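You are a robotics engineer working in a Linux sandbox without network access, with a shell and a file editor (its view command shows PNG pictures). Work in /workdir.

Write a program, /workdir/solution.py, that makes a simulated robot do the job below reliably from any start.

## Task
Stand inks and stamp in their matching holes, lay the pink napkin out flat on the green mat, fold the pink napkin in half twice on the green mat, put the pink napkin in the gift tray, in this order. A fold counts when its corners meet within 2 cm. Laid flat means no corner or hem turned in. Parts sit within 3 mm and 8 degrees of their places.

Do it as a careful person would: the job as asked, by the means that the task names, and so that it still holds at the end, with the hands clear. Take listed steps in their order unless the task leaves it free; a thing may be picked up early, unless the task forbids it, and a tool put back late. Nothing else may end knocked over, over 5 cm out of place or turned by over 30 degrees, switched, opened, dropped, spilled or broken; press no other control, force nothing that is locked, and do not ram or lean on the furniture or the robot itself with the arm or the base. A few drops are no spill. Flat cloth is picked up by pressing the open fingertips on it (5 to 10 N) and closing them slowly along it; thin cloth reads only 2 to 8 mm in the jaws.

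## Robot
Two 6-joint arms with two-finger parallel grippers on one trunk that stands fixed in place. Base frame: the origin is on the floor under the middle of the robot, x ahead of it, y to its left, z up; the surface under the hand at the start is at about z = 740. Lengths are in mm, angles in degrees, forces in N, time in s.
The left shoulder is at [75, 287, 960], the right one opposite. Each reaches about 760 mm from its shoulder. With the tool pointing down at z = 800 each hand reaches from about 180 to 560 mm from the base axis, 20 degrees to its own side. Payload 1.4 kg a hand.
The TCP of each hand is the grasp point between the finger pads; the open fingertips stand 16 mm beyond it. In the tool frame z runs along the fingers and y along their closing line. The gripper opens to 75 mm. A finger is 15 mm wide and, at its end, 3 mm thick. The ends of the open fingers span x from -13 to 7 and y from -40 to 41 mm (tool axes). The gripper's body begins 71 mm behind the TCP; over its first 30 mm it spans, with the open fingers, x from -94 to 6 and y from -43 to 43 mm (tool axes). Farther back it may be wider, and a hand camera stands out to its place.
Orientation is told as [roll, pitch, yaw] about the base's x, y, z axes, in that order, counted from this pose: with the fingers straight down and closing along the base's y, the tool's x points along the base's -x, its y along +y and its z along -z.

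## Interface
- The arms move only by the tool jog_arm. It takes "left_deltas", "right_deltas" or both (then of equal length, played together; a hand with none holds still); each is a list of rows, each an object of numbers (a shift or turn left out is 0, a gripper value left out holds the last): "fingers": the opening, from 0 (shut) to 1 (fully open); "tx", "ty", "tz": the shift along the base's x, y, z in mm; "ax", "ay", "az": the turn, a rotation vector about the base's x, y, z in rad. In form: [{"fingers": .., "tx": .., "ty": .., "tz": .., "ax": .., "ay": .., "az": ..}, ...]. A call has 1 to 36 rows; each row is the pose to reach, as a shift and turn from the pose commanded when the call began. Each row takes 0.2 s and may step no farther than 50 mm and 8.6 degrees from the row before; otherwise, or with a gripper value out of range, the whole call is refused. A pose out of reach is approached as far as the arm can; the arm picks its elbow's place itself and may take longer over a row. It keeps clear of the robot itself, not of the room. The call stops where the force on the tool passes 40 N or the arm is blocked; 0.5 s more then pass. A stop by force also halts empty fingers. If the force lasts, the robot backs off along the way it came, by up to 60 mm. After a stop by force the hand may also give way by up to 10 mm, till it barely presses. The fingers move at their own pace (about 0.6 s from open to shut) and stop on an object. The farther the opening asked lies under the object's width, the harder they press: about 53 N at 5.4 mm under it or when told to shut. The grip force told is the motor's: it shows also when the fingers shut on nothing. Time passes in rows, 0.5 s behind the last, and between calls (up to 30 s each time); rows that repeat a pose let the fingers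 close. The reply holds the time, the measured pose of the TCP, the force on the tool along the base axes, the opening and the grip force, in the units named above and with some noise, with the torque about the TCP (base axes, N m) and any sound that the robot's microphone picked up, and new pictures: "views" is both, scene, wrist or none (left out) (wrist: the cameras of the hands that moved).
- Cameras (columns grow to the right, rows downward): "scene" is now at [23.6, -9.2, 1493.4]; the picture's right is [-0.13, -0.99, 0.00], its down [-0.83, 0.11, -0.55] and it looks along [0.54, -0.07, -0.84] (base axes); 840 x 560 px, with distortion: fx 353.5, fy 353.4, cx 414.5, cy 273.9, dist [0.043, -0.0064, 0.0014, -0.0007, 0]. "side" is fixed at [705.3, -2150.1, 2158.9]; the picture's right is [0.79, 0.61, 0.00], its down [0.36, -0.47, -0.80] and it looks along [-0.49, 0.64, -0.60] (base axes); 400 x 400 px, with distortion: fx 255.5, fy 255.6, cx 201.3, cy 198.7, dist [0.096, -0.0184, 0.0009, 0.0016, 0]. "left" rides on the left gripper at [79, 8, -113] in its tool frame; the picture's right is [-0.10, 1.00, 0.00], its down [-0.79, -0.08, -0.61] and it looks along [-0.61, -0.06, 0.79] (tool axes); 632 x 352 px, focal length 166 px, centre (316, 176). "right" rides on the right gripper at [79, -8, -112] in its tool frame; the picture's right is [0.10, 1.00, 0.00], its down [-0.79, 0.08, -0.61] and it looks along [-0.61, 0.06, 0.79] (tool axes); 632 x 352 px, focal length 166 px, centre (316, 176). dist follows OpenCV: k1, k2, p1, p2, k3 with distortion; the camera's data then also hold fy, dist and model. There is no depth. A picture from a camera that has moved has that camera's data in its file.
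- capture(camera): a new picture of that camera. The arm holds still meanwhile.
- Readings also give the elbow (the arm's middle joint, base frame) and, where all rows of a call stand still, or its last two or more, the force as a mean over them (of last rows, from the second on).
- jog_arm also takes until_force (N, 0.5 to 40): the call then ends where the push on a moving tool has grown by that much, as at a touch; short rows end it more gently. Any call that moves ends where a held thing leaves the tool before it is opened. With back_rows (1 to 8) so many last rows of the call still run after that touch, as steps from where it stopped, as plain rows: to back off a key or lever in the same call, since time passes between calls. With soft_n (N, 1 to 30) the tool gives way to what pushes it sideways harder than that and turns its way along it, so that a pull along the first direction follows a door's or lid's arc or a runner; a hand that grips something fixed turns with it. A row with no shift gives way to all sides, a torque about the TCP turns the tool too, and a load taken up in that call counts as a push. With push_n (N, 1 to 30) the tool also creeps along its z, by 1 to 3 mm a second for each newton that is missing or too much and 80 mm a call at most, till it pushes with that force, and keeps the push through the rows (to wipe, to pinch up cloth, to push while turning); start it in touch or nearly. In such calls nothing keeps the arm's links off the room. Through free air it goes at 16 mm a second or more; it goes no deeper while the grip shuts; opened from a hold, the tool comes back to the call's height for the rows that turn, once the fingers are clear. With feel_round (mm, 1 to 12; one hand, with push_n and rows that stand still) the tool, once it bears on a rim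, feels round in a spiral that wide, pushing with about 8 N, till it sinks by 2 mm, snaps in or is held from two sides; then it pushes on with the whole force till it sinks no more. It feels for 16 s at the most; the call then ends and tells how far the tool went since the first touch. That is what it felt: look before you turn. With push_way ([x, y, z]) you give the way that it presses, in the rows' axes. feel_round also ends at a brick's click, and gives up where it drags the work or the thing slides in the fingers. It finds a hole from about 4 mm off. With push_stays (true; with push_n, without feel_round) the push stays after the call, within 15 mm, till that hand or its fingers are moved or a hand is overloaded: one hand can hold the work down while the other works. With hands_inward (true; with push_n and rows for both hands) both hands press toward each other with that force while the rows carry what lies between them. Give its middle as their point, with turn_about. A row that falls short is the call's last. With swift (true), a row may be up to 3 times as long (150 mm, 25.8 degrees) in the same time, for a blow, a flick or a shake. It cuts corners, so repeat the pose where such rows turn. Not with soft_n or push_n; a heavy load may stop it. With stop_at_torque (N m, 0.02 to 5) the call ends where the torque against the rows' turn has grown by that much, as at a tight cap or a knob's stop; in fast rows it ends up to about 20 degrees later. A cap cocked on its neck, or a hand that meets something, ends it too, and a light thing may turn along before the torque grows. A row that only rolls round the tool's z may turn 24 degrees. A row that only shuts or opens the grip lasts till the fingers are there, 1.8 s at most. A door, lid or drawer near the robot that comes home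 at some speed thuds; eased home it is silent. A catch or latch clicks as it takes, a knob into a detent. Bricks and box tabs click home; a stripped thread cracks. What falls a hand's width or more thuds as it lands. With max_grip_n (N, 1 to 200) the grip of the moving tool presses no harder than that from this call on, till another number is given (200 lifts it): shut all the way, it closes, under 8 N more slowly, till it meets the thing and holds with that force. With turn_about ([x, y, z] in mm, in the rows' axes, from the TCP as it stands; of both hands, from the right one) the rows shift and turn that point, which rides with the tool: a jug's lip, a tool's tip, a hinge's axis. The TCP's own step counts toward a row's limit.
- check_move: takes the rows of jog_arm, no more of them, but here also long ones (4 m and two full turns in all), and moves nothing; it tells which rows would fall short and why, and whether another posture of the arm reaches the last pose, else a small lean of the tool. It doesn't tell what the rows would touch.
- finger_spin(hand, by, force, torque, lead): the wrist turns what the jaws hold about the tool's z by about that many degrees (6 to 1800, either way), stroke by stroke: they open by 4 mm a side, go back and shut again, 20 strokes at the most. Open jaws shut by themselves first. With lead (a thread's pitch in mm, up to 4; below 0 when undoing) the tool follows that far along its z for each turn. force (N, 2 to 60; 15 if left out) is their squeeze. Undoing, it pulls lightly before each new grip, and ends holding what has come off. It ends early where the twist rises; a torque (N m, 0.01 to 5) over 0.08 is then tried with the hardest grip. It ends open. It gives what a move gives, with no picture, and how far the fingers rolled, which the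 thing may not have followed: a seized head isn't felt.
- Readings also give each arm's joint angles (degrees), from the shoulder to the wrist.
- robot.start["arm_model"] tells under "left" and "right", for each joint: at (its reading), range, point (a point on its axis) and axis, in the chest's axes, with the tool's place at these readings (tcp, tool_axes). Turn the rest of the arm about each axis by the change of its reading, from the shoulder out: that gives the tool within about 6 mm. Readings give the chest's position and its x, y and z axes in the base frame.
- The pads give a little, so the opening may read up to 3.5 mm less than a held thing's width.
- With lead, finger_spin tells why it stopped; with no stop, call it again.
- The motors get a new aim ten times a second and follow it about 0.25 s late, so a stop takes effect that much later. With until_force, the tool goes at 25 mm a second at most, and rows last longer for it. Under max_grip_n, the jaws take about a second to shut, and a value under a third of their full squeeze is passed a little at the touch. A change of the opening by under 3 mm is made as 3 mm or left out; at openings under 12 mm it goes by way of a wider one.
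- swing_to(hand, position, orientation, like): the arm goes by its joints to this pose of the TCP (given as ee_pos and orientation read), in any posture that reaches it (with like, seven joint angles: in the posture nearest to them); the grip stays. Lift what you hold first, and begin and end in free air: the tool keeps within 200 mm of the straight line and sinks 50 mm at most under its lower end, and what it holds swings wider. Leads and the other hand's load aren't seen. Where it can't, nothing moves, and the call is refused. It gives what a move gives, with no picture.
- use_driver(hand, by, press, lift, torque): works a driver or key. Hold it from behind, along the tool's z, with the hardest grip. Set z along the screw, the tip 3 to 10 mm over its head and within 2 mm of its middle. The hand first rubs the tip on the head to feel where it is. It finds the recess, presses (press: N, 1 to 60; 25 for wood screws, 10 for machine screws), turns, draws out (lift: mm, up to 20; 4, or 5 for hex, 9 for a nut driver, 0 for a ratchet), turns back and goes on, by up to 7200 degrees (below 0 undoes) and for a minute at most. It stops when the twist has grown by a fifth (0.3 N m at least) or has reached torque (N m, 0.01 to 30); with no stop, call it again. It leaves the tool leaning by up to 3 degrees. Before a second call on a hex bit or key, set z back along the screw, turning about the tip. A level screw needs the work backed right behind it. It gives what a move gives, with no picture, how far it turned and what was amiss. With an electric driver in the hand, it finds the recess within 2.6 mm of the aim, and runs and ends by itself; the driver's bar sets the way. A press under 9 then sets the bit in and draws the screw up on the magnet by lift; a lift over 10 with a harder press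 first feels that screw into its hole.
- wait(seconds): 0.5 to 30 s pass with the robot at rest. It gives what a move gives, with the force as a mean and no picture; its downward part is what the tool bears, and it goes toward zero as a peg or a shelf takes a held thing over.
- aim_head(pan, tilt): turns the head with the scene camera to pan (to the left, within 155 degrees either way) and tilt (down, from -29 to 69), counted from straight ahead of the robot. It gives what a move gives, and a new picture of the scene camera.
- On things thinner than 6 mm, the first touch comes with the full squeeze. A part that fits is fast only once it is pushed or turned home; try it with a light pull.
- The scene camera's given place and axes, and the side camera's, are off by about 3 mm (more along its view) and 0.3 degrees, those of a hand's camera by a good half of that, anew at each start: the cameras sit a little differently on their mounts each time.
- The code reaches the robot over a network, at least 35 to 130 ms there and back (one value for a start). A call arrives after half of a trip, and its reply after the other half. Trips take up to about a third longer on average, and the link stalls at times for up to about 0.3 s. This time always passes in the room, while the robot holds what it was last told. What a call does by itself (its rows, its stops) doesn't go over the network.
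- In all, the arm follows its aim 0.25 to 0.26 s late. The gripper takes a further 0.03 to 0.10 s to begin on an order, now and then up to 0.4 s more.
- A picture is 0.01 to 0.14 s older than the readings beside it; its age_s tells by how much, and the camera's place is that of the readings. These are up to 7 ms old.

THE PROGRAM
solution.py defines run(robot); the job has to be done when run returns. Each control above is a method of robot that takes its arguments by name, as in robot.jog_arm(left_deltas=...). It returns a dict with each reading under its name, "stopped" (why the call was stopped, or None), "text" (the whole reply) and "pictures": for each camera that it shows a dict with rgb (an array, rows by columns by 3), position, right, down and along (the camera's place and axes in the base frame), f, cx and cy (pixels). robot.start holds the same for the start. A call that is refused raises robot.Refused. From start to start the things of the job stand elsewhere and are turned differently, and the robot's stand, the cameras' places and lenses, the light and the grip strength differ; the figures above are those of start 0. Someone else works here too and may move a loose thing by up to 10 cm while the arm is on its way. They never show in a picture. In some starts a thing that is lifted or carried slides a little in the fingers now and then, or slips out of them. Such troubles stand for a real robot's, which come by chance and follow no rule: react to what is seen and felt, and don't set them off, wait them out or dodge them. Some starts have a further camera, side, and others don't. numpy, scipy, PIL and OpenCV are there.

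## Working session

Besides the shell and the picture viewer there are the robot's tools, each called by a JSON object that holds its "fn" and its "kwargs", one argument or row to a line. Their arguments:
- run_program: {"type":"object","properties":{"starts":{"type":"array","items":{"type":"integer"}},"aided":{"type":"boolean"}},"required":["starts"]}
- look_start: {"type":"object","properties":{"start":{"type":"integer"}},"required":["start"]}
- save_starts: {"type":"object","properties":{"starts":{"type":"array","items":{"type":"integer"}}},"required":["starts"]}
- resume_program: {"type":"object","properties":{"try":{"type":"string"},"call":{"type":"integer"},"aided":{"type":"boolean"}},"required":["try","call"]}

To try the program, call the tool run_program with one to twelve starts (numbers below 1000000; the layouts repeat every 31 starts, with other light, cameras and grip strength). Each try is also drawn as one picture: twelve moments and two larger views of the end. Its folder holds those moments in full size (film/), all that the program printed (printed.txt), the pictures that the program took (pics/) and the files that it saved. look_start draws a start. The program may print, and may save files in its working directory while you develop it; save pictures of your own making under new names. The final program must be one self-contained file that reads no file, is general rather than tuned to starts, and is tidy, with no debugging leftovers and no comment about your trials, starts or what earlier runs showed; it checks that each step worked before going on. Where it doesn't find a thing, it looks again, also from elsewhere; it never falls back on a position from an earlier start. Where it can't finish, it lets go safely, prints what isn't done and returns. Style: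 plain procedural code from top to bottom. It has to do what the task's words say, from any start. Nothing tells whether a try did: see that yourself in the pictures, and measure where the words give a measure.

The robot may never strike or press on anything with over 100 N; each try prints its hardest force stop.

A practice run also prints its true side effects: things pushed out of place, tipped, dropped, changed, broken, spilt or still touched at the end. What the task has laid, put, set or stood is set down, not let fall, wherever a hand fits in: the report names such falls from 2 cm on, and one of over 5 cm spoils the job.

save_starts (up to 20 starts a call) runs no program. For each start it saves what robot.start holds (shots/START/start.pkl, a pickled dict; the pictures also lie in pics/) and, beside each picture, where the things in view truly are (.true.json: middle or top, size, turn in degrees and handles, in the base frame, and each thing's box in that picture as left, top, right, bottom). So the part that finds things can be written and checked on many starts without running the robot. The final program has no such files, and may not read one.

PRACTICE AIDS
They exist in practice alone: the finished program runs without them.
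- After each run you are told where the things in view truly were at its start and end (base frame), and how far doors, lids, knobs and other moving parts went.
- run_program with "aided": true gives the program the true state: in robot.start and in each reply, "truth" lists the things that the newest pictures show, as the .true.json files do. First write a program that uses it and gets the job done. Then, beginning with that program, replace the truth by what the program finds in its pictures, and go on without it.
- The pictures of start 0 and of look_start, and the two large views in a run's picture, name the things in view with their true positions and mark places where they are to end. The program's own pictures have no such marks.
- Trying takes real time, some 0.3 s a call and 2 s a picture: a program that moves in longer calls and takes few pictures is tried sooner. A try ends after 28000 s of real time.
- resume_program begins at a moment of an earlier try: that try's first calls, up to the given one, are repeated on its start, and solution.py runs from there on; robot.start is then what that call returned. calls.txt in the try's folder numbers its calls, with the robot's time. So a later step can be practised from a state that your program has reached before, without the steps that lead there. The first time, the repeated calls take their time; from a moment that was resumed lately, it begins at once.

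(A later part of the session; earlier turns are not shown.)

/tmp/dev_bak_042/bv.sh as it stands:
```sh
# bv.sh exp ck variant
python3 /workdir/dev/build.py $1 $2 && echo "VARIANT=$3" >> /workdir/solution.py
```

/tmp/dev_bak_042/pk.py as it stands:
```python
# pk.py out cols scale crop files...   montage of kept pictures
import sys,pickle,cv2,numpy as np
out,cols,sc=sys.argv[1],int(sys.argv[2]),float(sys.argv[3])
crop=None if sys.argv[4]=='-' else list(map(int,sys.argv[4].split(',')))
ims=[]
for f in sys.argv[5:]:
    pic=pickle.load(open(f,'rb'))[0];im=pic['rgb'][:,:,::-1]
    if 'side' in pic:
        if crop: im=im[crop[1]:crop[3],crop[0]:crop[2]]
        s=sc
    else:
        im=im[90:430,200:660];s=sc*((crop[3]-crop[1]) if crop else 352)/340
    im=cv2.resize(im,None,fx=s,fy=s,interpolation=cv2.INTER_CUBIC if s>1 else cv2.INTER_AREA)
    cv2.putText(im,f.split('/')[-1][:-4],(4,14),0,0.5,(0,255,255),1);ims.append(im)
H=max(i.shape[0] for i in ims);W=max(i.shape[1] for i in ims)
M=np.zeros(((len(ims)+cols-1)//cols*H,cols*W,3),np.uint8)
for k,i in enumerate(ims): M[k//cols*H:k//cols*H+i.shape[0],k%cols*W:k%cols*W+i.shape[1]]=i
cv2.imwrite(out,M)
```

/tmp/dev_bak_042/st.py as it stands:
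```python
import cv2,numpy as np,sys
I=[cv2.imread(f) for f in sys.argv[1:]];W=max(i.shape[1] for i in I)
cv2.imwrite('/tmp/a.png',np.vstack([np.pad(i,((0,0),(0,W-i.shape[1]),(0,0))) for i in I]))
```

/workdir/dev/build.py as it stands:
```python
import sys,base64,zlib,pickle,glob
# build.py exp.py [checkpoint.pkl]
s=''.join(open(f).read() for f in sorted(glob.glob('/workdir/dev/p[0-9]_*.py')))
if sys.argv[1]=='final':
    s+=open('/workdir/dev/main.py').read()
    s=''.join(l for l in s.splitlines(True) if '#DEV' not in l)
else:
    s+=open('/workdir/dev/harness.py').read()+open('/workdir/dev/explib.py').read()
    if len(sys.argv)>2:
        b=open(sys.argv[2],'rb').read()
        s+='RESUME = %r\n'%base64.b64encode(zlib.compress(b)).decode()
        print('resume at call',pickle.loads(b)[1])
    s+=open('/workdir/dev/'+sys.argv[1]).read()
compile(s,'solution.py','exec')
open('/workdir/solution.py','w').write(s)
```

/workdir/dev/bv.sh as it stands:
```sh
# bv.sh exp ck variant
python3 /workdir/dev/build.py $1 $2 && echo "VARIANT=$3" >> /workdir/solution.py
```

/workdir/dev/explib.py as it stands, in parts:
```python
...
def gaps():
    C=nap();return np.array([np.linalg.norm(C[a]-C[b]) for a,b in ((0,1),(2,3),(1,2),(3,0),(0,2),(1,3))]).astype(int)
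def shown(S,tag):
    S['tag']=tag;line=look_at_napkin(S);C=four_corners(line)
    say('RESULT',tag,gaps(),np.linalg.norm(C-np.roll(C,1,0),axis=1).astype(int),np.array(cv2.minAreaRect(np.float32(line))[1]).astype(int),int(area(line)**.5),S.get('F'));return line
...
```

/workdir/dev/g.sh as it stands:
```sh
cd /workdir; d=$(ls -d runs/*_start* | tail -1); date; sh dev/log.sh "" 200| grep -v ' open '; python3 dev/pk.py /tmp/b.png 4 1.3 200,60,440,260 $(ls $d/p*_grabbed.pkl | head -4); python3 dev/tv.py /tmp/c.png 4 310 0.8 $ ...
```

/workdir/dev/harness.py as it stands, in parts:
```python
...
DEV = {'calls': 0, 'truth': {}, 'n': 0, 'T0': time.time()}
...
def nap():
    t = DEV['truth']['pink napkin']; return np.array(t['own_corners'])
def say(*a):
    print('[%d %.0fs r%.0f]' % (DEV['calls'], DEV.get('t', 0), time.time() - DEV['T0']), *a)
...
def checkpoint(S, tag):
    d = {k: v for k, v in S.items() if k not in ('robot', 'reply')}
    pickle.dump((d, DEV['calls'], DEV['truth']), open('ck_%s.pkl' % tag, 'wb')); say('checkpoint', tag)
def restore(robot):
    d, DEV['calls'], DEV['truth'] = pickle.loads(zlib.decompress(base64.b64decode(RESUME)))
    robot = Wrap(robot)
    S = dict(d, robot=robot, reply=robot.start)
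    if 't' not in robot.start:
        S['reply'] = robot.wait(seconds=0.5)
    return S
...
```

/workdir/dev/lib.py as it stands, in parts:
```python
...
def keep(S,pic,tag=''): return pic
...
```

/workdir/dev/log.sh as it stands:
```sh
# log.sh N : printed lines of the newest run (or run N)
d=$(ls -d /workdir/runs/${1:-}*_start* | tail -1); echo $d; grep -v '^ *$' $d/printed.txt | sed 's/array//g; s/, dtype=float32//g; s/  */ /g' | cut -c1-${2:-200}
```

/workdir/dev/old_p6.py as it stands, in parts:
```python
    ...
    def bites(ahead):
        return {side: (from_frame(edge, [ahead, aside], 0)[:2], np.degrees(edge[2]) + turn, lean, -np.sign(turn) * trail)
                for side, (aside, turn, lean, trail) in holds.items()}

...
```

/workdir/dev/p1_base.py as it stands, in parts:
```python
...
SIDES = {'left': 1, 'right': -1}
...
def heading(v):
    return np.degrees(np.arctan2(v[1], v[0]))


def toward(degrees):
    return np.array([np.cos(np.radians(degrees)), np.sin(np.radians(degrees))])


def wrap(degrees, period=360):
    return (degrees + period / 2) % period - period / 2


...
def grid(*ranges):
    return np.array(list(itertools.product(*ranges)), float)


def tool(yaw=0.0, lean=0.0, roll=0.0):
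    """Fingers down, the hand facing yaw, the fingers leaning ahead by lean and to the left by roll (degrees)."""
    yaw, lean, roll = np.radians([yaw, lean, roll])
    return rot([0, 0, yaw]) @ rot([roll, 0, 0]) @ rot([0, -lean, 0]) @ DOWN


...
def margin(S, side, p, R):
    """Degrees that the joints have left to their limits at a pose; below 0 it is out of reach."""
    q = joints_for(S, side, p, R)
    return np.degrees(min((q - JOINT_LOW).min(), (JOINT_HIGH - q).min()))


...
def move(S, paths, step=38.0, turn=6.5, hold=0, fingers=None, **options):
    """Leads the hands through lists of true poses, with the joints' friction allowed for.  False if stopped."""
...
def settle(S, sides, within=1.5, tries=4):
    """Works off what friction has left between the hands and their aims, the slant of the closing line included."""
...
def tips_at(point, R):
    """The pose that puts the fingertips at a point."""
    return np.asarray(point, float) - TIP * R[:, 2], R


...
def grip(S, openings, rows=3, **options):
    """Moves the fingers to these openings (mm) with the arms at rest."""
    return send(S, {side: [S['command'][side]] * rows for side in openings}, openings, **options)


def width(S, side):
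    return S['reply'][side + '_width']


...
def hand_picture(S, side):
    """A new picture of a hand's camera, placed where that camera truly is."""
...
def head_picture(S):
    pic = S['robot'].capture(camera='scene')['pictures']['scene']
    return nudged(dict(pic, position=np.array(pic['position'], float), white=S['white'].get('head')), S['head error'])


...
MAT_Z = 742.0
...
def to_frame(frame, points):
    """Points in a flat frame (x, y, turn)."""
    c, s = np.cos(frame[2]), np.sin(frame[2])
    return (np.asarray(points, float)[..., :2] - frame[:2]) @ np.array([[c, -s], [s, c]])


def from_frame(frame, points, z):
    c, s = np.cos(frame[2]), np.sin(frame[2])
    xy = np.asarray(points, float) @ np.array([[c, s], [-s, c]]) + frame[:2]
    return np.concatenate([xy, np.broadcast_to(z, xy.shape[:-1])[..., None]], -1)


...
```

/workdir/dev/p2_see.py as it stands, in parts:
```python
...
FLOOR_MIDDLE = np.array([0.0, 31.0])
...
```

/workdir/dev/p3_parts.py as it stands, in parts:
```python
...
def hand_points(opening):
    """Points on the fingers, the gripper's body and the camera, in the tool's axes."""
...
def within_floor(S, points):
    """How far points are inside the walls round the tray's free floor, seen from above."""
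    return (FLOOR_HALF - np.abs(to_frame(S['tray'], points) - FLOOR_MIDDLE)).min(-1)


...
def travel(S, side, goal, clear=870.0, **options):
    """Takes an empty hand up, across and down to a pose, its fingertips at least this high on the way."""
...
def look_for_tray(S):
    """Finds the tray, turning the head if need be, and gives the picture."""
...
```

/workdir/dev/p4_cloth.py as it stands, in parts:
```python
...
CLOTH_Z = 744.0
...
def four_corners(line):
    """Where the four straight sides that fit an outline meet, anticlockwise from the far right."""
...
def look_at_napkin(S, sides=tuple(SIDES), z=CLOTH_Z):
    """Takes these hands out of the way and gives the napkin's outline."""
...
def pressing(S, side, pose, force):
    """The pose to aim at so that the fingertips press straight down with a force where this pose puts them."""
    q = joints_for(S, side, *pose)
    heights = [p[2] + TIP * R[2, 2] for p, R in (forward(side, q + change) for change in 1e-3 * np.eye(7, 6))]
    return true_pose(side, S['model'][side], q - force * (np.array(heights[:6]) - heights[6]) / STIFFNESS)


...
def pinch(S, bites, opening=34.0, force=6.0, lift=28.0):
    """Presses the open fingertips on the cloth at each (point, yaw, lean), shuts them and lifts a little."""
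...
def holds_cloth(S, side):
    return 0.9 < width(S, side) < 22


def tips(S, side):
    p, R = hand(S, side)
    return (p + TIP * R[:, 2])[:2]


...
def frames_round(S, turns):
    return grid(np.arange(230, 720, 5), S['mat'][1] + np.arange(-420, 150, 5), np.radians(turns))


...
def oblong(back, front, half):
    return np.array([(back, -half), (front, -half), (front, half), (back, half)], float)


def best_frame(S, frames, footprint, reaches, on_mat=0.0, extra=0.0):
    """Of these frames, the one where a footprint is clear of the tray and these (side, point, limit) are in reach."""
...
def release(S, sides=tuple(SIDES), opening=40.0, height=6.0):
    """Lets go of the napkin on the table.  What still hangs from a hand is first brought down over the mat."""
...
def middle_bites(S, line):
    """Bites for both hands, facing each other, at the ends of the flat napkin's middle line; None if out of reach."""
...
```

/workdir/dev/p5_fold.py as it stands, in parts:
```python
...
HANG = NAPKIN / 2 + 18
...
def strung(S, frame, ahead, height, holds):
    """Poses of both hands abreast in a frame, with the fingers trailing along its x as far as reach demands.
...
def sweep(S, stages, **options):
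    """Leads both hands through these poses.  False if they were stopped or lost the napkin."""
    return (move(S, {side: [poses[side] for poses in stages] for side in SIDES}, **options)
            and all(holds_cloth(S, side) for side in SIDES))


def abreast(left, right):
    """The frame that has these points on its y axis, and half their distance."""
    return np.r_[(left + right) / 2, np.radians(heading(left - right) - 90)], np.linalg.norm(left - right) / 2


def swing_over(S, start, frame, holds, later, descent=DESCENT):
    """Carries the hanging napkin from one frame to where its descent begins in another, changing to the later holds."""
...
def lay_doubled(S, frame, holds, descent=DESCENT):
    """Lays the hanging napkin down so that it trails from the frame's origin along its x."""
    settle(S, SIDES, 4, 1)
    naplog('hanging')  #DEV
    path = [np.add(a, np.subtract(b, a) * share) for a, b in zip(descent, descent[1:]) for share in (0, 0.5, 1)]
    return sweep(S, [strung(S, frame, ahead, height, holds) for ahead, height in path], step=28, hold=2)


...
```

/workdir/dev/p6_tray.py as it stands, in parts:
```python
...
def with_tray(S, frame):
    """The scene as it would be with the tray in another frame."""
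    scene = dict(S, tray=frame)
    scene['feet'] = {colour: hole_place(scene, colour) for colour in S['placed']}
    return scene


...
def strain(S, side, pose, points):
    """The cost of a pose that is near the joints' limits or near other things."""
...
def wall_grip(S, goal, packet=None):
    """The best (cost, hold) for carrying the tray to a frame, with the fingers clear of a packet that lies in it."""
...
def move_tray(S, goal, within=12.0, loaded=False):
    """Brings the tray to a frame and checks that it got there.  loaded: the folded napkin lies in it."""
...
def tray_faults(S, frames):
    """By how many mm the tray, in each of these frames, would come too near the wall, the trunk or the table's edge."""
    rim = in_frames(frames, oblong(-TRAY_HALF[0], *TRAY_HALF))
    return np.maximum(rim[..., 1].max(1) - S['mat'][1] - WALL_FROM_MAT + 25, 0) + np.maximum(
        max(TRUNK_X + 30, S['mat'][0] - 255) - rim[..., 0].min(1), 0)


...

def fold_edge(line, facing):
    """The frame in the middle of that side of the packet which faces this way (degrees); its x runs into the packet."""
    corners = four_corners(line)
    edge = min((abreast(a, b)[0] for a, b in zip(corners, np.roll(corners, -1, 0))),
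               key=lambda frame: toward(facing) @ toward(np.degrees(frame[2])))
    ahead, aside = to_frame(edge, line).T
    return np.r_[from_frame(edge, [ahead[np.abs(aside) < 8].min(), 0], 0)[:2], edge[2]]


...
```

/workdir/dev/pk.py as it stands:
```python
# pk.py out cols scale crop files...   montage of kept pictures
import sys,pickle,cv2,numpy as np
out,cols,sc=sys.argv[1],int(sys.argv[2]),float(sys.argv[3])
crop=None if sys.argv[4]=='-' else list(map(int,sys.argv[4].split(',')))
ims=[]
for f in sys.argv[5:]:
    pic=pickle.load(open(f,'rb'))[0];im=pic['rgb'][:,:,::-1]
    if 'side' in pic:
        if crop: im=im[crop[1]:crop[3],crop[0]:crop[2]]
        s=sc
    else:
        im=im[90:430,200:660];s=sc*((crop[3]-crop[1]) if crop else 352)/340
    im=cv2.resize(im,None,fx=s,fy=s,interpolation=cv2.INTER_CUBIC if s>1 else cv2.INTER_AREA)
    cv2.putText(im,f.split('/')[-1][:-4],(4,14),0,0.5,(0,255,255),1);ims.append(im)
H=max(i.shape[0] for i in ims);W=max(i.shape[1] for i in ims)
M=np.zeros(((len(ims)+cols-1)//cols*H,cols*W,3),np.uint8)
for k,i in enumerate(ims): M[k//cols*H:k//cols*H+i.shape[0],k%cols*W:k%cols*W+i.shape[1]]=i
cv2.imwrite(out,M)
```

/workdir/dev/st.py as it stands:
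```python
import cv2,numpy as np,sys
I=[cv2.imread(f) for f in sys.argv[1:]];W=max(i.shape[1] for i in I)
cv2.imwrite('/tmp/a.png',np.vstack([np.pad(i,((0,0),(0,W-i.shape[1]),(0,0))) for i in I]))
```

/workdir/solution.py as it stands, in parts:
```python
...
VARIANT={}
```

```bash
cd /workdir; cp dev/p6_tray.py dev/old_p6b.py; python3 - <<'E'
s=open('dev/p6_tray.py').read()
s=s[:s.index('def fold_edge')]+'''def closed_corner(line):
    """The frame at the packet's near left corner, where all its layers join; its x runs along the diagonal."""
    corners = four_corners(line)
    middle = corners.mean(0)
    corner = corners[((corners - middle) @ toward(140)).argmax()]
    frame = np.r_[corner, np.radians(heading(middle - corner))]
    return np.r_[from_frame(frame, [to_frame(frame, line)[:, 0].min(), 0], 0)[:2], frame[2]]


def towing(S, frame, ahead, height):
    """The pose of the left hand with its fingertips on a frame's x axis, and closing along it."""
    point, yaw = from_frame(frame, [ahead, 0], MAT_Z + height), np.degrees(frame[2]) + 90
    return max((tips_at(point, tool(yaw, lean)) for lean in range(4, 42, 2)), key=lambda pose: min(margin(S, 'left', *pose), 8))


def nip(S, corner, inside):
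    """Grips the packet's corner: one finger rests on it, and the other one comes up to that from outside."""
    side = 'left'
    F = S['F']  #DEV
    opening = inside + 10
    if not travel(S, side, towing(S, corner, inside - opening / 2, 50), hold=1, fingers={side: opening}):
        return False
    move(S, {side: towing(S, corner, inside - opening / 2, 15)}, step=15, hold=1)
    settle(S, [side], 2, 3)
    a = nap()  #DEV
    poses = [pressing(S, side, towing(S, corner, inside - gap / 2, 2), F['nip force']) for gap in np.linspace(opening, 0, 7)]
    move(S, {side: poses[0]}, step=8, hold=2)
    keep(S, hand_picture(S, 'left'), 'grabbed')  #DEV
    if not move(S, {side: poses[1:]}, hold=2, fingers={side: np.linspace(opening, 0, 7)[1:]}):
        grip(S, {side: 0})
    say('nip', inside, corner * [1, 1, 57.3], width(S, side), to_frame(corner, tips(S, side)), gaps().max(), (to_frame(corner, nap()) - to_frame(corner, a)).T.round().tolist())  #DEV
    return move(S, {side: towing(S, corner, inside - 8, 12)}, step=8, hold=1) and holds_cloth(S, side)


def lane(tray, hand_of):
    """The frame in the middle of the tray's floor whose x runs along the diagonal to one of its two free corners."""
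    return np.r_[from_frame(tray, FLOOR_MIDDLE, 0)[:2], tray[2] + np.radians(90 + 45 * hand_of)]


def dock(S, corner):
    """The frame for the tray that has one of its free corners just before the packet's corner, and which of them."""
    options = []
    for swerve, hand_of in grid(np.arange(-45, 1, 5), [-1, 1]):
        way = corner[2] + np.radians(swerve)
        turn = way - np.radians(90 + 45 * hand_of - swerve / 8)
        frame = np.r_[from_frame(np.r_[from_frame(np.r_[corner[:2], way], [-185, 0], 0)[:2], turn], -FLOOR_MIDDLE, 0)[:2], turn]
        cost = abs(swerve) / 5 + abs(wrap(np.degrees(turn - S['tray'][2]))) / 15 + tray_faults(S, frame[None])[0] / 2
        cost += strain(with_tray(S, frame), 'left', towing(S, lane(frame, hand_of), -105, 16), hand_points(20))
        options.append((cost, frame, hand_of))
    options = [(cost + min(wall_grip(S, frame)[0], 60), frame, hand_of) for cost, frame, hand_of in sorted(options, key=lambda o: o[0])[:5]]
    say('dock', [(round(c), (f * [1, 1, 57.3]).round().tolist(), w) for c, f, w in options])  #DEV
    return min(options, key=lambda option: option[0])[1:]


def tow_into_tray(S, corner, hand_of):
    """Draws the packet by its corner over the corner of the tray and along its floor."""
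    frame = lane(S['tray'], hand_of)
    S['last'] = frame  #DEV
    for inside in S['F']['inside']:
        if nip(S, corner, inside):
            for k, stage in enumerate(S['F']['tow']):  #DEV
                move(S, {'left': towing(S, frame, *stage)}, step=10, turn=4, hold=1)  #DEV
                say(stage, to_frame(frame, nap()).T.round().tolist(), nap()[:, 2] - 742, gaps().max())  #DEV
                if k in (1, 3): keep(S, hand_picture(S, 'left'), 'grabbed')  #DEV
                keep(S, head_picture(S), 'after')  #DEV
            break
    release(S, ['left'], 20, 12)


def put_in_tray(S, line):
    """Brings the tray up to the packet's closed corner and tows the packet in."""
    look_for_tray(S)
    frame, hand_of = dock(S, closed_corner(line))
    move_tray(S, frame, 12)
    S['way'] = hand_of  #DEV
    checkpoint(S, 'staged')  #DEV
    tow_into_tray(S, closed_corner(look_at_napkin(S, z=CLOTH_Z + 6)), hand_of)
'''
open('dev/p6_tray.py','w').write(s)
E
cat > dev/exp35.py <<'E'
def run(robot):
    S=restore(robot);S['F']=dict({'inside':(22,27,32),'nip force':2.5,'tow':((175,50),(100,52),(20,36),(-50,20),(-108,16))},**VARIANT)
    try:
        line=look_at_napkin(S,z=CLOTH_Z+6);say(gaps())
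        if 'way' in S: tow_into_tray(S,closed_corner(line),S['way'])
        else: put_in_tray(S,line)
        line=shown(S,'after');say(to_frame(S['last'],nap()).astype(int).tolist(),to_frame(S['last'],four_corners(line)).astype(int).tolist(),within_floor(S,line).min());checkpoint(S,'in')
    except Exception: print(traceback.format_exc())
    print(' \n'*1100)
E
sh dev/bv.sh dev/exp35.py runs/045_start2/ck_twice.pkl '{}'; mkdir -p /tmp/x; ls runs/045_start2/*.pkl; V=1 python3 dev/mock.py runs/045_start2/ck_twice.pkl runs/045_start2/p438_head_fold2.pkl 2>&1 | grep -v '^ $' | cut -c1-250 | grep -v ' open ' | head -30
```

```text
resume at call 438
runs/045_start2/ck_twice.pkl
runs/045_start2/p401_head_fold1.pkl
runs/045_start2/p413_head_right.pkl
runs/045_start2/p426_head_left.pkl
runs/045_start2/p431_head_laid.pkl
runs/045_start2/p432_left_laid.pkl
runs/045_start2/p433_right_laid.pkl
runs/045_start2/p438_head_fold2.pkl
[439 0s r0] [20 12 19  7  5 19]
    right 23 [ 356. -122.  781.] [ 34.  34.  14. -45.   7.  62.] 26.0
    right 4 [ 355. -131.  745.] [ 33.  38.  17. -52.   5.  61.] 26.0
    right 2 [ 366. -117.  765.] [ 34.  35.  15. -51.   6.  62.] 26.0
    right 2 [ 358. -128.  749.] [ 33.  37.  16. -52.   5.  61.] 26.0
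    right 2 [ 366. -117.  765.] [ 34.  35.  15. -51.   6.  62.] 26.0
    right 4 [ 352. -130.  729.] [ 33.  40.  17. -55.   6.  61.] 26.0
    right 8 [ 372. -122.  734.] [ 33.  42.  12. -51.   7.  63.] 1.5
[446 13s r0] nip right [ 364.2 -113.5    8.1] 1.5 [11.4 -0.6] 20 [[0.0, 0.0, 0.0, 0.0], [0.0, 0.0, 0.0, 0.0]]
    right 3 [ 364. -124.  760.] [ 34.  36.  16. -51.   5.  61.] 1.5
    right 30 [385.  52. 747.] [ 44.  70. -45. -24.  -1. -43.] 1.5
[448 21s r0] towed to [385.5  69.6 -85. ]
    right 2 [390.  57. 762.] [ 44.  67. -43. -26.   0. -41.] 1.5
    right 3 [390.  57. 762.] [ 44.  67. -43. -26.   0. -41.] 24.0
    right 3 [392.  59. 834.] [ 44.  64. -53. -13.  -1. -42.] 24.0
    right 17 [ 280. -395. 1115.] [-26. -20.  -2. -11.   3.  -1.] 24.0
[454 28s r0] RESULT after [20 12 19  7  5 19] [157 160 157 152] [163 159] 155 {'beta': 60, 'radius': 110, 'tow': ((132, 58), (85, 58), (20, 38), (-45, 18), (-75, 14))}
[455 28s r0] edge [430.9 -23.8 -79.7]
[456 28s r1] dock [(8, 0), (4, 90), (34, 180)]
[457 28s r1] tray off [-24.3  73.3] 26.03460660554458
[457 28s r1] carry tray [375.4 220.7 216.4] [399.6 147.4 190.4] 1.347750414519009 (-103, -45, 90, 5)
    left 15 [426. 317. 770.] [ -0.  38.   9. -47.  -6. -56.] 20.0
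    left 2 [439. 315. 792.] [  0.  35.   8. -45.  -7. -55.] 20.0
    left 2 [429. 317. 775.] [ -0.  37.   9. -46.  -6. -56.] 20.0
    left 2 [439. 315. 792.] [  0.  35.   8. -45.  -7. -55.] 20.0
    left 4 [424. 317. 740.] [ -0.  42.  11. -52.  -6. -56.] 20.0
    left 2 [440. 315. 762.] [  0.  39.   9. -51.  -7. -55.] 20.0
    left 2 [428. 317. 745.] [ -0.  41.  11. -52.  -6. -56.] 20.0
    left 4 [428. 317. 745.] [ -0.  41.  11. -52.  -6. -56.] 1.5
[465 40s r1] wall 1.5 [-6.   1.  -8.5]Traceback (most recent call last):
  File "/workdir/dev/build.py", line 13, in <module>
    s+=open('/workdir/dev/'+sys.argv[1]).read()
       ~~~~^^^^^^^^^^^^^^^^^^^^^^^^^^^^^
FileNotFoundError: [Errno 2] No such file or directory: '/workdir/dev/dev/exp35.py'
```

```bash
cd /workdir; sh dev/bv.sh exp35.py runs/045_start2/ck_twice.pkl '{}'; python3 dev/mock.py runs/045_start2/ck_twice.pkl runs/045_start2/p438_head_fold2.pkl 2>&1 | grep -v '^ $' | cut -c1-330 | grep -v ' open ' | grep -v 'wall\|tray off' | head -30
```

```text
resume at call 438
[439 0s r0] [20 12 19  7  5 19]
[440 0s r0] dock [(25, [358.0, 158.0, -221.0], np.float64(1.0)), (29, [340.0, 157.0, -216.0], np.float64(1.0)), (34, [322.0, 154.0, -210.0], np.float64(1.0)), (38, [304.0, 149.0, -204.0], np.float64(1.0)), (40, [287.0, 143.0, -199.0], np.float64(1.0))]
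[441 0s r1] carry tray [375.4 220.7 216.4] [357.7 158.  138.7] 2.1477504145190087 (-103, -15, 90, 1)
[458 32s r1] carry tray [375.4 220.7 216.4] [357.7 158.  138.7] 2.1477504145190087 (-103, -15, 90, 1)
[475 64s r1] carry tray [375.4 220.7 216.4] [357.7 158.  138.7] 2.1477504145190087 (-103, -15, 90, 1)
[492 96s r2] carry tray [375.4 220.7 216.4] [357.7 158.  138.7] 2.1477504145190087 (-103, -15, 90, 1)
[509 128s r2] checkpoint staged
[518 141s r2] nip 22 [367.3 -47.8 -35.7] 1.5 [12.4  3.3] 20 [[0.0, 0.0, 0.0, 0.0], [0.0, 0.0, 0.0, 0.0]]
[520 149s r2] (175, 50) [[186.0, 173.0, 189.0, 179.0], [-342.0, -326.0, -337.0, -344.0]] [1. 3. 1. 1.] 20
[522 152s r2] (100, 52) [[186.0, 173.0, 189.0, 179.0], [-342.0, -326.0, -337.0, -344.0]] [1. 3. 1. 1.] 20
[525 155s r2] (20, 36) [[186.0, 173.0, 189.0, 179.0], [-342.0, -326.0, -337.0, -344.0]] [1. 3. 1. 1.] 20
[527 157s r2] (-50, 20) [[186.0, 173.0, 189.0, 179.0], [-342.0, -326.0, -337.0, -344.0]] [1. 3. 1. 1.] 20
[530 160s r2] (-108, 16) [[186.0, 173.0, 189.0, 179.0], [-342.0, -326.0, -337.0, -344.0]] [1. 3. 1. 1.] 20
[536 168s r2] RESULT after [20 12 19  7  5 19] [157 160 157 152] [163 159] 155 {'inside': (22, 27, 32), 'nip force': 2.5, 'tow': ((175, 50), (100, 52), (20, 36), (-50, 20), (-108, 16))}
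[536 168s r2] [[185, -341], [172, -325], [188, -337], [178, -343]] [[193, -340], [147, -186], [-1, -237], [42, -383]] -265.4456812983452
[536 168s r2] checkpoint in
```

{"fn": "resume_program", "kwargs": {
  "try": "045_start2",
  "call": 438,
  "aided": true
}}

```text
start 2: the program ran to its end; ended at 783 s after 47 calls; force stops 0; side effects: none; picture: runs/051_start2/film.png
truly, at the start (base frame, mm): gift tray middle [388.0, 220.0, 754.0], turned -149.0 degrees; blue ink bottle middle [219.0, -226.0, 769.0], turned 35.0 degrees; red ink bottle middle [311.0, -356.0, 769.0], turned 108.0 degrees; yellow ink bottle middle [404.0, -383.0, 769.0], turned -34.0 degrees; green ink bottle middle [259.0, -396.0, 769.0], turned 0.0 degrees; snowflake stamp middle [424.0, -454.0, 767.0], turned 18.0 degrees; pink napkin middle [561.0, -326.0, 756.0], its own corners [[530.0, -233.0, 744.0], [513.0, -313.0, 741.0], [552.0, -492.0, 741.0], [644.0, -270.0, 741.0]], 32% lying open; green mat top [425.0, -100.0, 742.0], turned -90.0 degrees; gift tray top [405.0, 194.0, 746.0], turned -149.0 degrees
truly, at the end (base frame, mm): gift tray middle [356.0, 161.0, 755.0], turned 138.0 degrees; blue ink bottle middle [486.0, 186.0, 774.0], turned 109.0 degrees; red ink bottle middle [457.0, 212.0, 774.0], turned 175.0 degrees; yellow ink bottle middle [428.0, 238.0, 774.0], turned 36.0 degrees; green ink bottle middle [399.0, 264.0, 774.0], turned 77.0 degrees; snowflake stamp middle [369.0, 291.0, 771.0], turned 104.0 degrees; pink napkin middle [319.0, 165.0, 751.0], its own corners [[302.0, 67.0, 749.0], [315.0, 73.0, 749.0], [307.0, 57.0, 748.0], [296.0, 54.0, 748.0]], 25% lying open; green mat top [425.0, -100.0, 742.0], turned -90.0 degrees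; gift tray top [335.0, 137.0, 746.0], turned 138.0 degrees; green album page middle [347.0, -615.0, 755.0], turned -87.0 degrees
] [181 157 164 139] [178 154] 158 {'inside': (22, 27, 32), 'nip force': 2.5, 'tow': ((175, 50), (100, 52), (20, 36), (-50, 20), (-108, 16))}
[485 783s r182] [[71, -35], [65, -22], [81, -31], [83, -42]] [[-20, 106], [-140, 4], [-26, -113], [89, -37]] 1.3905623597137264
[485 783s r182] checkpoint in
```

```bash
cd /workdir; sh dev/g.sh
```

```text
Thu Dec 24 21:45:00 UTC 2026
/workdir/runs/051_start2
[439 715s r3] [20 12 19 7 5 19]
[440 715s r5] dock [(24, [358.0, 159.0, -221.0], np.float64(1.0)), (29, [340.0, 157.0, -216.0], np.float64(1.0)), (34, [322.0, 154.0, -210.0], np.float64(1.0)), (38, [304.0, 150.0, -205.0], np.float64
[441 715s r7] tray off [17.8 62.1] 77.85626474117555
[441 715s r7] carry tray [376.1 220.7 216.4] [358.2 158.6 138.5] 2.2010895990080863 (-103, -15, 90, 1)
[449 728s r17] wall 2.4 [ 0.9 -0.9 1.1]
[458 748s r47] tray off [-3.3 4.3] -0.5257071222450804
[458 748s r47] checkpoint staged
[467 761s r81] nip 22 [367. -47.8 -35.7] 2.2 [12.7 1. ] 21 [[-12.0, -5.0, -4.0, -2.0], [-2.0, 0.0, -0.0, 1.0]]
[469 766s r100] (175, 50) [[296.0, 280.0, 297.0, 301.0], [86.0, 87.0, 97.0, 87.0]] [3. 3. 1. 1.] 21
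[471 768s r112] (100, 52) [[268.0, 256.0, 275.0, 271.0], [-6.0, 5.0, 3.0, -6.0]] [2. 3. 1. 1.] 19
[474 772s r133] (20, 36) [[191.0, 185.0, 200.0, 198.0], [-38.0, -24.0, -31.0, -39.0]] [2. 4. 1. 1.] 20
[476 774s r145] (-50, 20) [[117.0, 114.0, 124.0, 123.0], [-43.0, -34.0, -40.0, -51.0]] [39. 29. 39. 43.] 23
[479 777s r161] (-108, 16) [[72.0, 67.0, 82.0, 85.0], [-36.0, -23.0, -31.0, -42.0]] [8. 7. 6. 6.] 26
[485 783s r182] RESULT after [14 11 17 14 11 26] [181 157 164 139] [178 154] 158 {'inside': (22, 27, 32), 'nip force': 2.5, 'tow': ((175, 50), (100, 52), (20, 36), (-50, 20), (-108, 16))}
[485 783s r182] [[71, -35], [65, -22], [81, -31], [83, -42]] [[-20, 106], [-140, 4], [-26, -113], [89, -37]] 1.3905623597137264
[485 783s r182] checkpoint in
```

View /tmp/a.png

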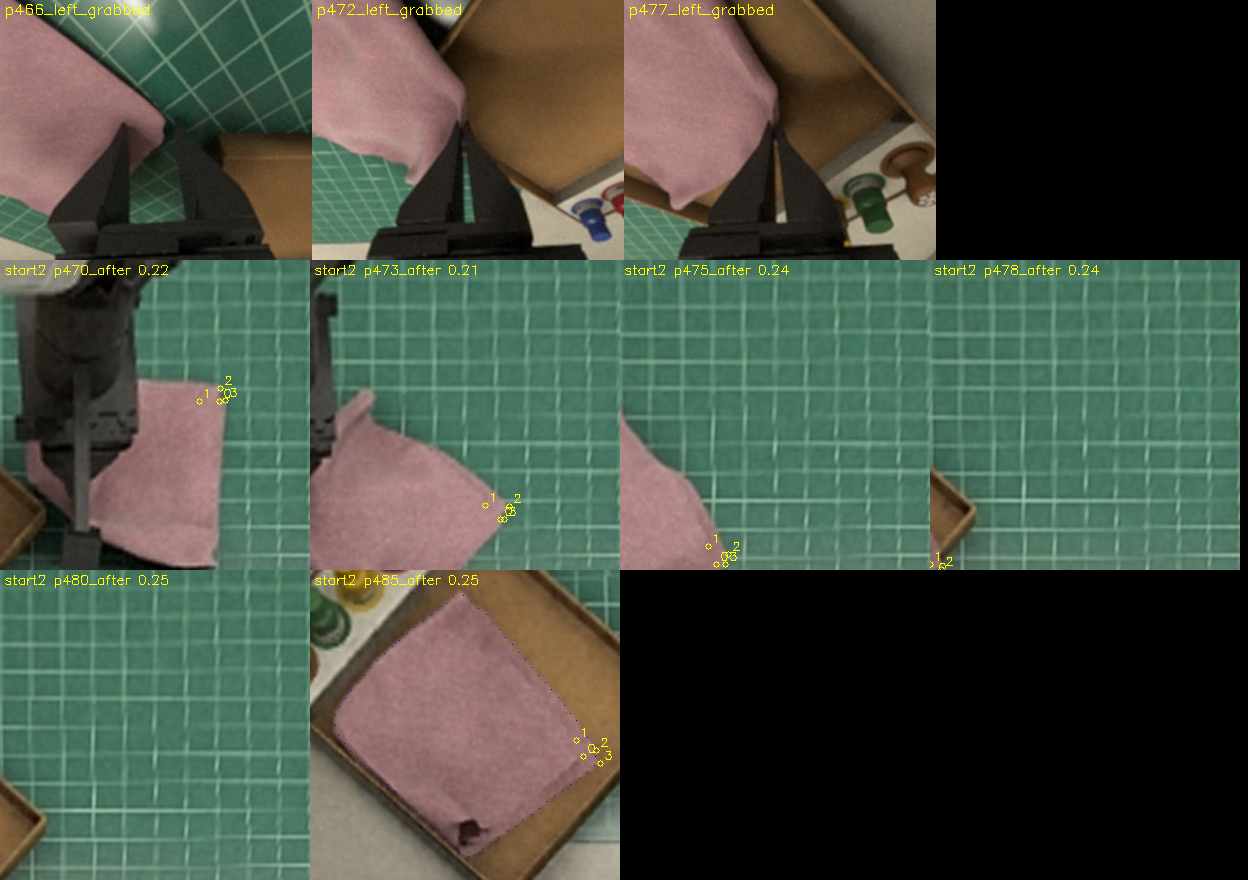

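```bash
cd /workdir; grep -h "RESULT fold1\|fold once" runs/024_start*/printed.txt | cut -c1-200; cut -c1-300 dev/exp24.py; cut -c1-300 dev/exp25.py; ls runs/024_start2/*.pkl | grep ck; grep -n "checkpoint" runs/024_start*/printed.txt | cut -c1-100
```

```text
[448 718s r965] fold once [510.   23.    3.1] 137.5751236187352
[463 747s r1005] RESULT fold1 [267 301 313 312 425 418] [306 317 277 312] [321 302] 302 {'taut': 9, 'opening': 36, 'drag': 35, 'inset': 30, 'turn': 0}
[464 747s r1006] RESULT fold1 [312 267 313 301 425 418] edge 9 area 0.939 rough 24.2
[519 851s r1144] fold once [510.   23.    3.1] 137.11251888201326
[536 887s r1208] RESULT fold1 [ 15   9 314 312 319 307] [163 318 165 321] [165 322] 228 {'taut': 9, 'opening': 36, 'drag': 55, 'inset': 30, 'turn': 0}
[1183 2093s r4263] fold once [510.   23.    3.1] 136.69840908455757
[1200 2132s r4350] RESULT fold1 [307 307  14   7 312 302] [162 320 158 317] [163 321] 225 {'taut': 4, 'opening': 26, 'drag': 55, 'inset': 4, 'turn': 0}
[490 818s r1176] fold once [535.   24.2   3.1] 136.90435251457313
[507 858s r1241] RESULT fold1 [266 272 310 310 407 413] [272 315 277 311] [317 278] 292 {'taut': 4, 'opening': 36, 'drag': 55, 'inset': 4, 'turn': 0}
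[508 858s r1242] RESULT fold1 [310 266 310 272 407 413] edge 11 area 0.877 rough 38.2
[538 923s r1347] fold once [535.   24.2   3.1] 135.8510387129203
[556 967s r1425] RESULT fold1 [ 10   5 311 314 315 310] [160 318 161 317] [319 162] 225 {'taut': 4, 'opening': 36, 'drag': 35, 'inset': 30, 'turn': 0}
[863 1592s r2820] fold once [535.   24.2   3.1] 135.44658610804564
[881 1635s r2923] RESULT fold1 [307 313   8  10 310 310] [161 320 162 313] [164 320] 226 {'taut': 9, 'opening': 36, 'drag': 55, 'inset': 30, 'turn': 0}
[380 603s r726] fold once [ 490.  -124.5    3.1] 136.44804179521276
[398 644s r782] RESULT fold1 [  5   9 307 312 308 311] [157 317 160 313] [320 160] 223 {'taut': 4, 'opening': 36, 'drag': 35, 'inset': 4, 'turn': 0}
[538 916s r1348] fold once [ 490.  -124.5    3.1] 135.56687102626321
[556 958s r1421] RESULT fold1 [ 21   7 303 314 314 303] [162 318 159 317] [320 162] 225 {'taut': 9, 'opening': 26, 'drag': 35, 'inset': 18, 'turn': 90}
[769 1354s r2269] fold once [ 490.  -124.5    3.1] 136.85327533347242
[786 1390s r2318] RESULT fold1 [308 296   5  22 305 299] [156 320 159 312] [160 320] 223 {'taut': 9, 'opening': 26, 'drag': 35, 'inset': 18, 'turn': 90}
[851 1529s r2971] fold once [495.  -85.3   3.1] 135.05780176045448
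[869 1567s r3053] RESULT fold1 [308 312  13  16 316 304] [159 319 162 316] [320 163] 225 {'taut': 4, 'opening': 36, 'drag': 35, 'inset': 18, 'turn': 90}
[652 1043s r1212] fold once [530.   73.6   3.1] 135.3648877500657
[670 1084s r1283] RESULT fold1 [  9  12 313 306 310 309] [161 318 157 314] [321 161] 224 {'taut': 9, 'opening': 36, 'drag': 55, 'inset': 30, 'turn': 0}
def run(robot):
    D=[((250,168),(130,126),(30,24),(0,12)),((202,174),(142,138),(30,24),(0,12)),((250,168),(170,130),(110,24),(0,12)),((250,168),(30,24),(0,12))]
    S=restore(robot);S['F']=dict(dict(far=18,near=16,h1=16,opening=34,taut=3,force=dict(left=24,right=24),descent=D[0]),**VARIANT)
    try:
        line=look_at_napkin(S)
        if area(line)>70000:
            ok=fold_once(S,line);naplog('laid %s'%ok);release(S,opening=30);line=shown(S,'fold1');checkpoint(S,'once')
        ok=fold_again(S,line);naplog('laid %s'%ok);say(gaps());keep(S,head_picture(S),'laid')
        for d in S['F'].get('more',()):
            frame,holds=S['last'];sweep(S,[strung(S,frame,120,130,holds),strung(S,frame,*D[d][0],holds)],step=30,hold=3)
            lay_doubled(S,frame,holds,D[d]);say('again',d,to_frame(frame,nap()).astype(int).tolist(),gaps())
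        release(S,opening=30);line=shown(S,'fold2');checkpoint(S,'twice')
    except Exception: print(traceback.format_exc())
    print(' \n'*1100)
def run(robot):
    S=restore(robot)
    try:
        for v in VARIANT:
            S['tag']='before';line=look_at_napkin(S);C=four_corners(line);yaw=heading(C[1]-C[2]);a=nap()
            end,n,pose=edge_grab(S,'left',(C[1]+C[2])/2,yaw,-1,*v)
            move(S,{'left':[pose(end,6),pose(end,30)]},step=12,hold=1);keep(S,hand_picture(S,'left'),'held');b=nap()
            move(S,{'left':[pose(end-20*n,30),pose(end-20*n,10)]},step=12,hold=1);w=width(S,'left')
            release(S,['left'],30)
            say('   lifted',(b-a)[:,:2]@n,'w',w,'after',(nap()-a)[:,:2]@n,gaps())
        shown(S,'end')
    except Exception: print(traceback.format_exc())
    print(' \n'*1100)
runs/024_start2/ck_flat0.pkl
runs/024_start2/ck_flat1.pkl
runs/024_start2/ck_flat2.pkl
runs/024_start2/ck_once0.pkl
runs/024_start2/ck_once1.pkl
runs/024_start2/ck_once2.pkl
runs/024_start2/ck_parts.pkl
runs/024_start2/ck_ready.pkl
runs/024_start2/ck_twice0.pkl
runs/024_start2/ck_twice1.pkl
runs/024_start11/printed.txt:1:[28 54s r52] checkpoint ready
runs/024_start11/printed.txt:107:[293 423s r409] checkpoint parts
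runs/024_start11/printed.txt:160:[448 718s r965] checkpoint flat0
runs/024_start11/printed.txt:185:[519 851s r1144] checkpoint flat1
runs/024_start11/printed.txt:191:[536 887s r1208] checkpoint once1
runs/024_start11/printed.txt:198:[554 919s r1286] checkpoint twice1
runs/024_start11/printed.txt:371:[1183 2093s r4263] checkpoint flat2
runs/024_start11/printed.txt:377:[1200 2132s r4350] checkpoint once2
runs/024_start11/printed.txt:383:[1217 2165s r4477] checkpoint twice2
runs/024_start16/printed.txt:1:[28 57s r48] checkpoint ready
runs/024_start16/printed.txt:107:[298 436s r403] checkpoint parts
runs/024_start16/printed.txt:168:[490 818s r1176] checkpoint flat0
runs/024_start16/printed.txt:185:[538 923s r1347] checkpoint flat1
runs/024_start16/printed.txt:191:[556 967s r1425] checkpoint once1
runs/024_start16/printed.txt:199:[577 1009s r1520] checkpoint twice1
runs/024_start16/printed.txt:291:[863 1592s r2820] checkpoint flat2
runs/024_start16/printed.txt:297:[881 1635s r2923] checkpoint once2
runs/024_start16/printed.txt:303:[898 1668s r3016] checkpoint twice2
runs/024_start2/printed.txt:1:[28 56s r49] checkpoint ready
runs/024_start2/printed.txt:109:[305 453s r430] checkpoint parts
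runs/024_start2/printed.txt:133:[380 603s r726] checkpoint flat0
runs/024_start2/printed.txt:139:[398 644s r782] checkpoint once0
runs/024_start2/printed.txt:145:[414 671s r829] checkpoint twice0
runs/024_start2/printed.txt:183:[538 916s r1348] checkpoint flat1
runs/024_start2/printed.txt:189:[556 958s r1421] checkpoint once1
runs/024_start2/printed.txt:195:[569 987s r1491] checkpoint twice1
runs/024_start2/printed.txt:250:[769 1354s r2269] checkpoint flat2
runs/024_start2/printed.txt:256:[786 1390s r2318] checkpoint once2
runs/024_start4/printed.txt:1:[28 57s r47] checkpoint ready
runs/024_start4/printed.txt:114:[321 475s r458] checkpoint parts
runs/024_start4/printed.txt:257:[851 1529s r2971] checkpoint flat0
runs/024_start4/printed.txt:263:[869 1567s r3053] checkpoint once0
runs/024_start4/printed.txt:269:[886 1597s r3128] checkpoint twice0
runs/024_start5/printed.txt:1:[28 56s r49] checkpoint ready
runs/024_start5/printed.txt:215:    try: stand_parts(S);checkpoint(S,'parts');make_room(S)
runs/024_start5/printed.txt:253:[652 1043s r1212] checkpoint flat0
runs/024_start5/printed.txt:259:[670 1084s r1283] checkpoint once0
runs/024_start5/printed.txt:265:[687 1113s r1348] checkpoint twice0
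runs/024_start5/printed.txt:365:    line=lay_flat(S);checkpoint(S,'flat%d'%k)
runs/024_start7/printed.txt:1:[28 55s r48] checkpoint ready
runs/024_start7/printed.txt:109:[295 436s r425] checkpoint parts
runs/024_start7/printed.txt:357:    line=lay_flat(S);checkpoint(S,'flat%d'%k)
```

```bash
cd /workdir; cat > dev/exp36.py <<'E'
def run(robot):
    S=restore(robot)
    D=[((202,174),(142,138),(30,24),(0,12)),((240,168),(130,126),(40,26),(0,14)),((260,168),(150,110),(60,26),(0,14)),((240,175),(200,150),(90,30),(0,14))]
    try:
        line=look_at_napkin(S);bites=middle_bites(S,line);start,half=abreast(bites['left'][0],bites['right'][0])
        say('flat',to_frame(start,corners(S)).T.round().tolist(),half)
        H=lambda taut,trail:{side:(sign*(half+taut),-90*sign,bites[side][2],trail) for side,sign in SIDES.items()}
        frames=frames_round(S,[0]);frame=best_frame(S,frames,oblong(-5,200,160),[],4.0,np.hypot(frames[:,0]-350,frames[:,1])/5)
        pinch(S,bites);sweep(S,[strung(S,start,0,HANG,H(6,0))],step=26,hold=3);say('up',to_frame(start,corners(S)).T.round().tolist(),nap()[:,2]-742)
        for k,(d,taut,trail) in enumerate(VARIANT):
            holds=H(taut,trail)
            if k==0: swing_over(S,start,frame,holds,holds,D[d])
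            else: sweep(S,[strung(S,frame,100,130,holds),strung(S,frame,D[d][0][0]-40,200,holds),strung(S,frame,*D[d][0],holds)],step=30,hold=3)
            lay_doubled(S,frame,holds,D[d]);say('LAID',d,taut,trail,to_frame(frame,corners(S)).T.round().tolist(),gaps()[:2],[round(margin(S,s,*S['aim'][s])) for s in SIDES],[width(S,s) for s in SIDES])
            keep(S,head_picture(S),'after')
        release(S,opening=26,height=14);line=shown(S,'after');say(to_frame(frame,corners(S)).T.round().tolist(),to_frame(frame,four_corners(line)).T.round().tolist());checkpoint(S,'once')
    except Exception: print(traceback.format_exc())
    print(' \n'*1100)
E
sh dev/bv.sh exp36.py runs/024_start2/ck_flat0.pkl '[(1,6,40),(0,6,0),(1,6,0),(2,6,40),(3,6,40),(1,2,40),(1,10,40),(1,6,40)]'; ls runs/024_start2/p380*; python3 dev/mock.py runs/024_start2/ck_flat0.pkl runs/024_start2/p380*.pkl 2>&1 | grep -v '^ $' | cut -c1-230 | grep -v ' open ' | head -30
```

```text
resume at call 380
runs/024_start2/p380_head_pull.pkl
[381 0s r0] flat [[153.0, -157.0, -163.0, 152.0], [156.0, 156.0, -149.0, -157.0]] 136.5385319063064
[391 20s r0] pinch [('left', array([430.4,   4.5, -90.2,   3. ])), ('right', array([ 429.2, -268.6,   89.8,    3. ]))] [array([-18.5,   8.4,   0. ]), array([-19.7,   3.5,   0. ])] [array([-18.5,   8.4]), array([-19.7,   3.5])] [1.
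[392 22s r0] up [[153.0, -157.0, -163.0, 152.0], [156.0, 156.0, -149.0, -157.0]] [1. 5. 6. 7.]
[395 33s r0] LAID 1 6 40 [[194.0, -116.0, -124.0, 191.0], [148.0, 149.0, -156.0, -165.0]] [310 315] [53, 13] [1.5, 1.5]
[399 42s r0] LAID 0 6 0 [[194.0, -116.0, -124.0, 191.0], [148.0, 149.0, -156.0, -165.0]] [310 315] [34, 35] [1.5, 1.5]
[403 51s r0] LAID 1 6 0 [[194.0, -116.0, -124.0, 191.0], [148.0, 149.0, -156.0, -165.0]] [310 315] [34, 35] [1.5, 1.5]
[407 61s r0] LAID 2 6 40 [[194.0, -116.0, -124.0, 191.0], [148.0, 149.0, -156.0, -165.0]] [310 315] [53, 13] [1.5, 1.5]
[411 70s r0] LAID 3 6 40 [[194.0, -116.0, -124.0, 191.0], [148.0, 149.0, -156.0, -165.0]] [310 315] [53, 13] [1.5, 1.5]
[415 79s r0] LAID 1 2 40 [[194.0, -116.0, -124.0, 191.0], [148.0, 149.0, -156.0, -165.0]] [310 315] [53, 13] [1.5, 1.5]
[419 89s r0] LAID 1 10 40 [[194.0, -116.0, -124.0, 191.0], [148.0, 149.0, -156.0, -165.0]] [310 315] [53, 12] [1.5, 1.5]
[423 98s r0] LAID 1 6 40 [[194.0, -116.0, -124.0, 191.0], [148.0, 149.0, -156.0, -165.0]] [310 315] [53, 13] [1.5, 1.5]
[429 106s r1] RESULT after [310 315 305 313 439 439] [313 317 310 308] [317 316] 312 {'taut': 4, 'opening': 36, 'drag': 35, 'inset': 4, 'turn': 0}
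[429 106s r1] [[194.0, -116.0, -124.0, 191.0], [148.0, 149.0, -156.0, -165.0]] [[196.0, 196.0, -115.0, -118.0], [-168.0, 150.0, 148.0, -160.0]]
[429 106s r1] checkpoint once
```

{"fn": "resume_program", "kwargs": {
  "try": "024_start2",
  "call": 380,
  "aided": true
}}

```text
start 2: the program ran to its end; ended at 715 s after 49 calls; force stops 0; side effects: none; picture: runs/052_start2/film.png
truly, at the start (base frame, mm): gift tray middle [388.0, 220.0, 754.0], turned -149.0 degrees; blue ink bottle middle [219.0, -226.0, 769.0], turned 35.0 degrees; red ink bottle middle [311.0, -356.0, 769.0], turned 108.0 degrees; yellow ink bottle middle [404.0, -383.0, 769.0], turned -34.0 degrees; green ink bottle middle [259.0, -396.0, 769.0], turned 0.0 degrees; snowflake stamp middle [424.0, -454.0, 767.0], turned 18.0 degrees; pink napkin middle [561.0, -326.0, 756.0], its own corners [[530.0, -233.0, 744.0], [513.0, -313.0, 741.0], [552.0, -492.0, 741.0], [644.0, -270.0, 741.0]], 32% lying open; green mat top [425.0, -100.0, 742.0], turned -90.0 degrees; gift tray top [405.0, 194.0, 746.0], turned -149.0 degrees
truly, at the end (base frame, mm): gift tray middle [377.0, 218.0, 754.0], turned -144.0 degrees; blue ink bottle middle [380.0, 351.0, 773.0], turned -173.0 degrees; red ink bottle middle [348.0, 328.0, 773.0], turned -107.0 degrees; yellow ink bottle middle [317.0, 305.0, 773.0], turned 114.0 degrees; green ink bottle middle [285.0, 282.0, 773.0], turned 155.0 degrees; snowflake stamp middle [252.0, 258.0, 771.0], turned -178.0 degrees; pink napkin middle [450.0, -128.0, 744.0], its own corners [[524.0, 27.0, 743.0], [526.0, 26.0, 743.0], [523.0, -283.0, 744.0], [520.0, -284.0, 750.0]], 51% lying open; green mat top [425.0, -100.0, 742.0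], turned -90.0 degrees; gift tray top [395.0, 193.0, 746.0], turned -144.0 degrees; green album page middle [347.0, -615.0, 755.0], turned -87.0 degrees
fter [  2   6 309 311 310 310] [156 313 153 318] [319 161] 221 {'taut': 4, 'opening': 36, 'drag': 35, 'inset': 4, 'turn': 0}
[429 715s r298] [[134.0, 136.0, 133.0, 130.0], [152.0, 151.0, -158.0, -159.0]] [[135.0, 136.0, -18.0, -21.0], [-160.0, 154.0, 157.0, -161.0]]
[429 715s r298] checkpoint once
```

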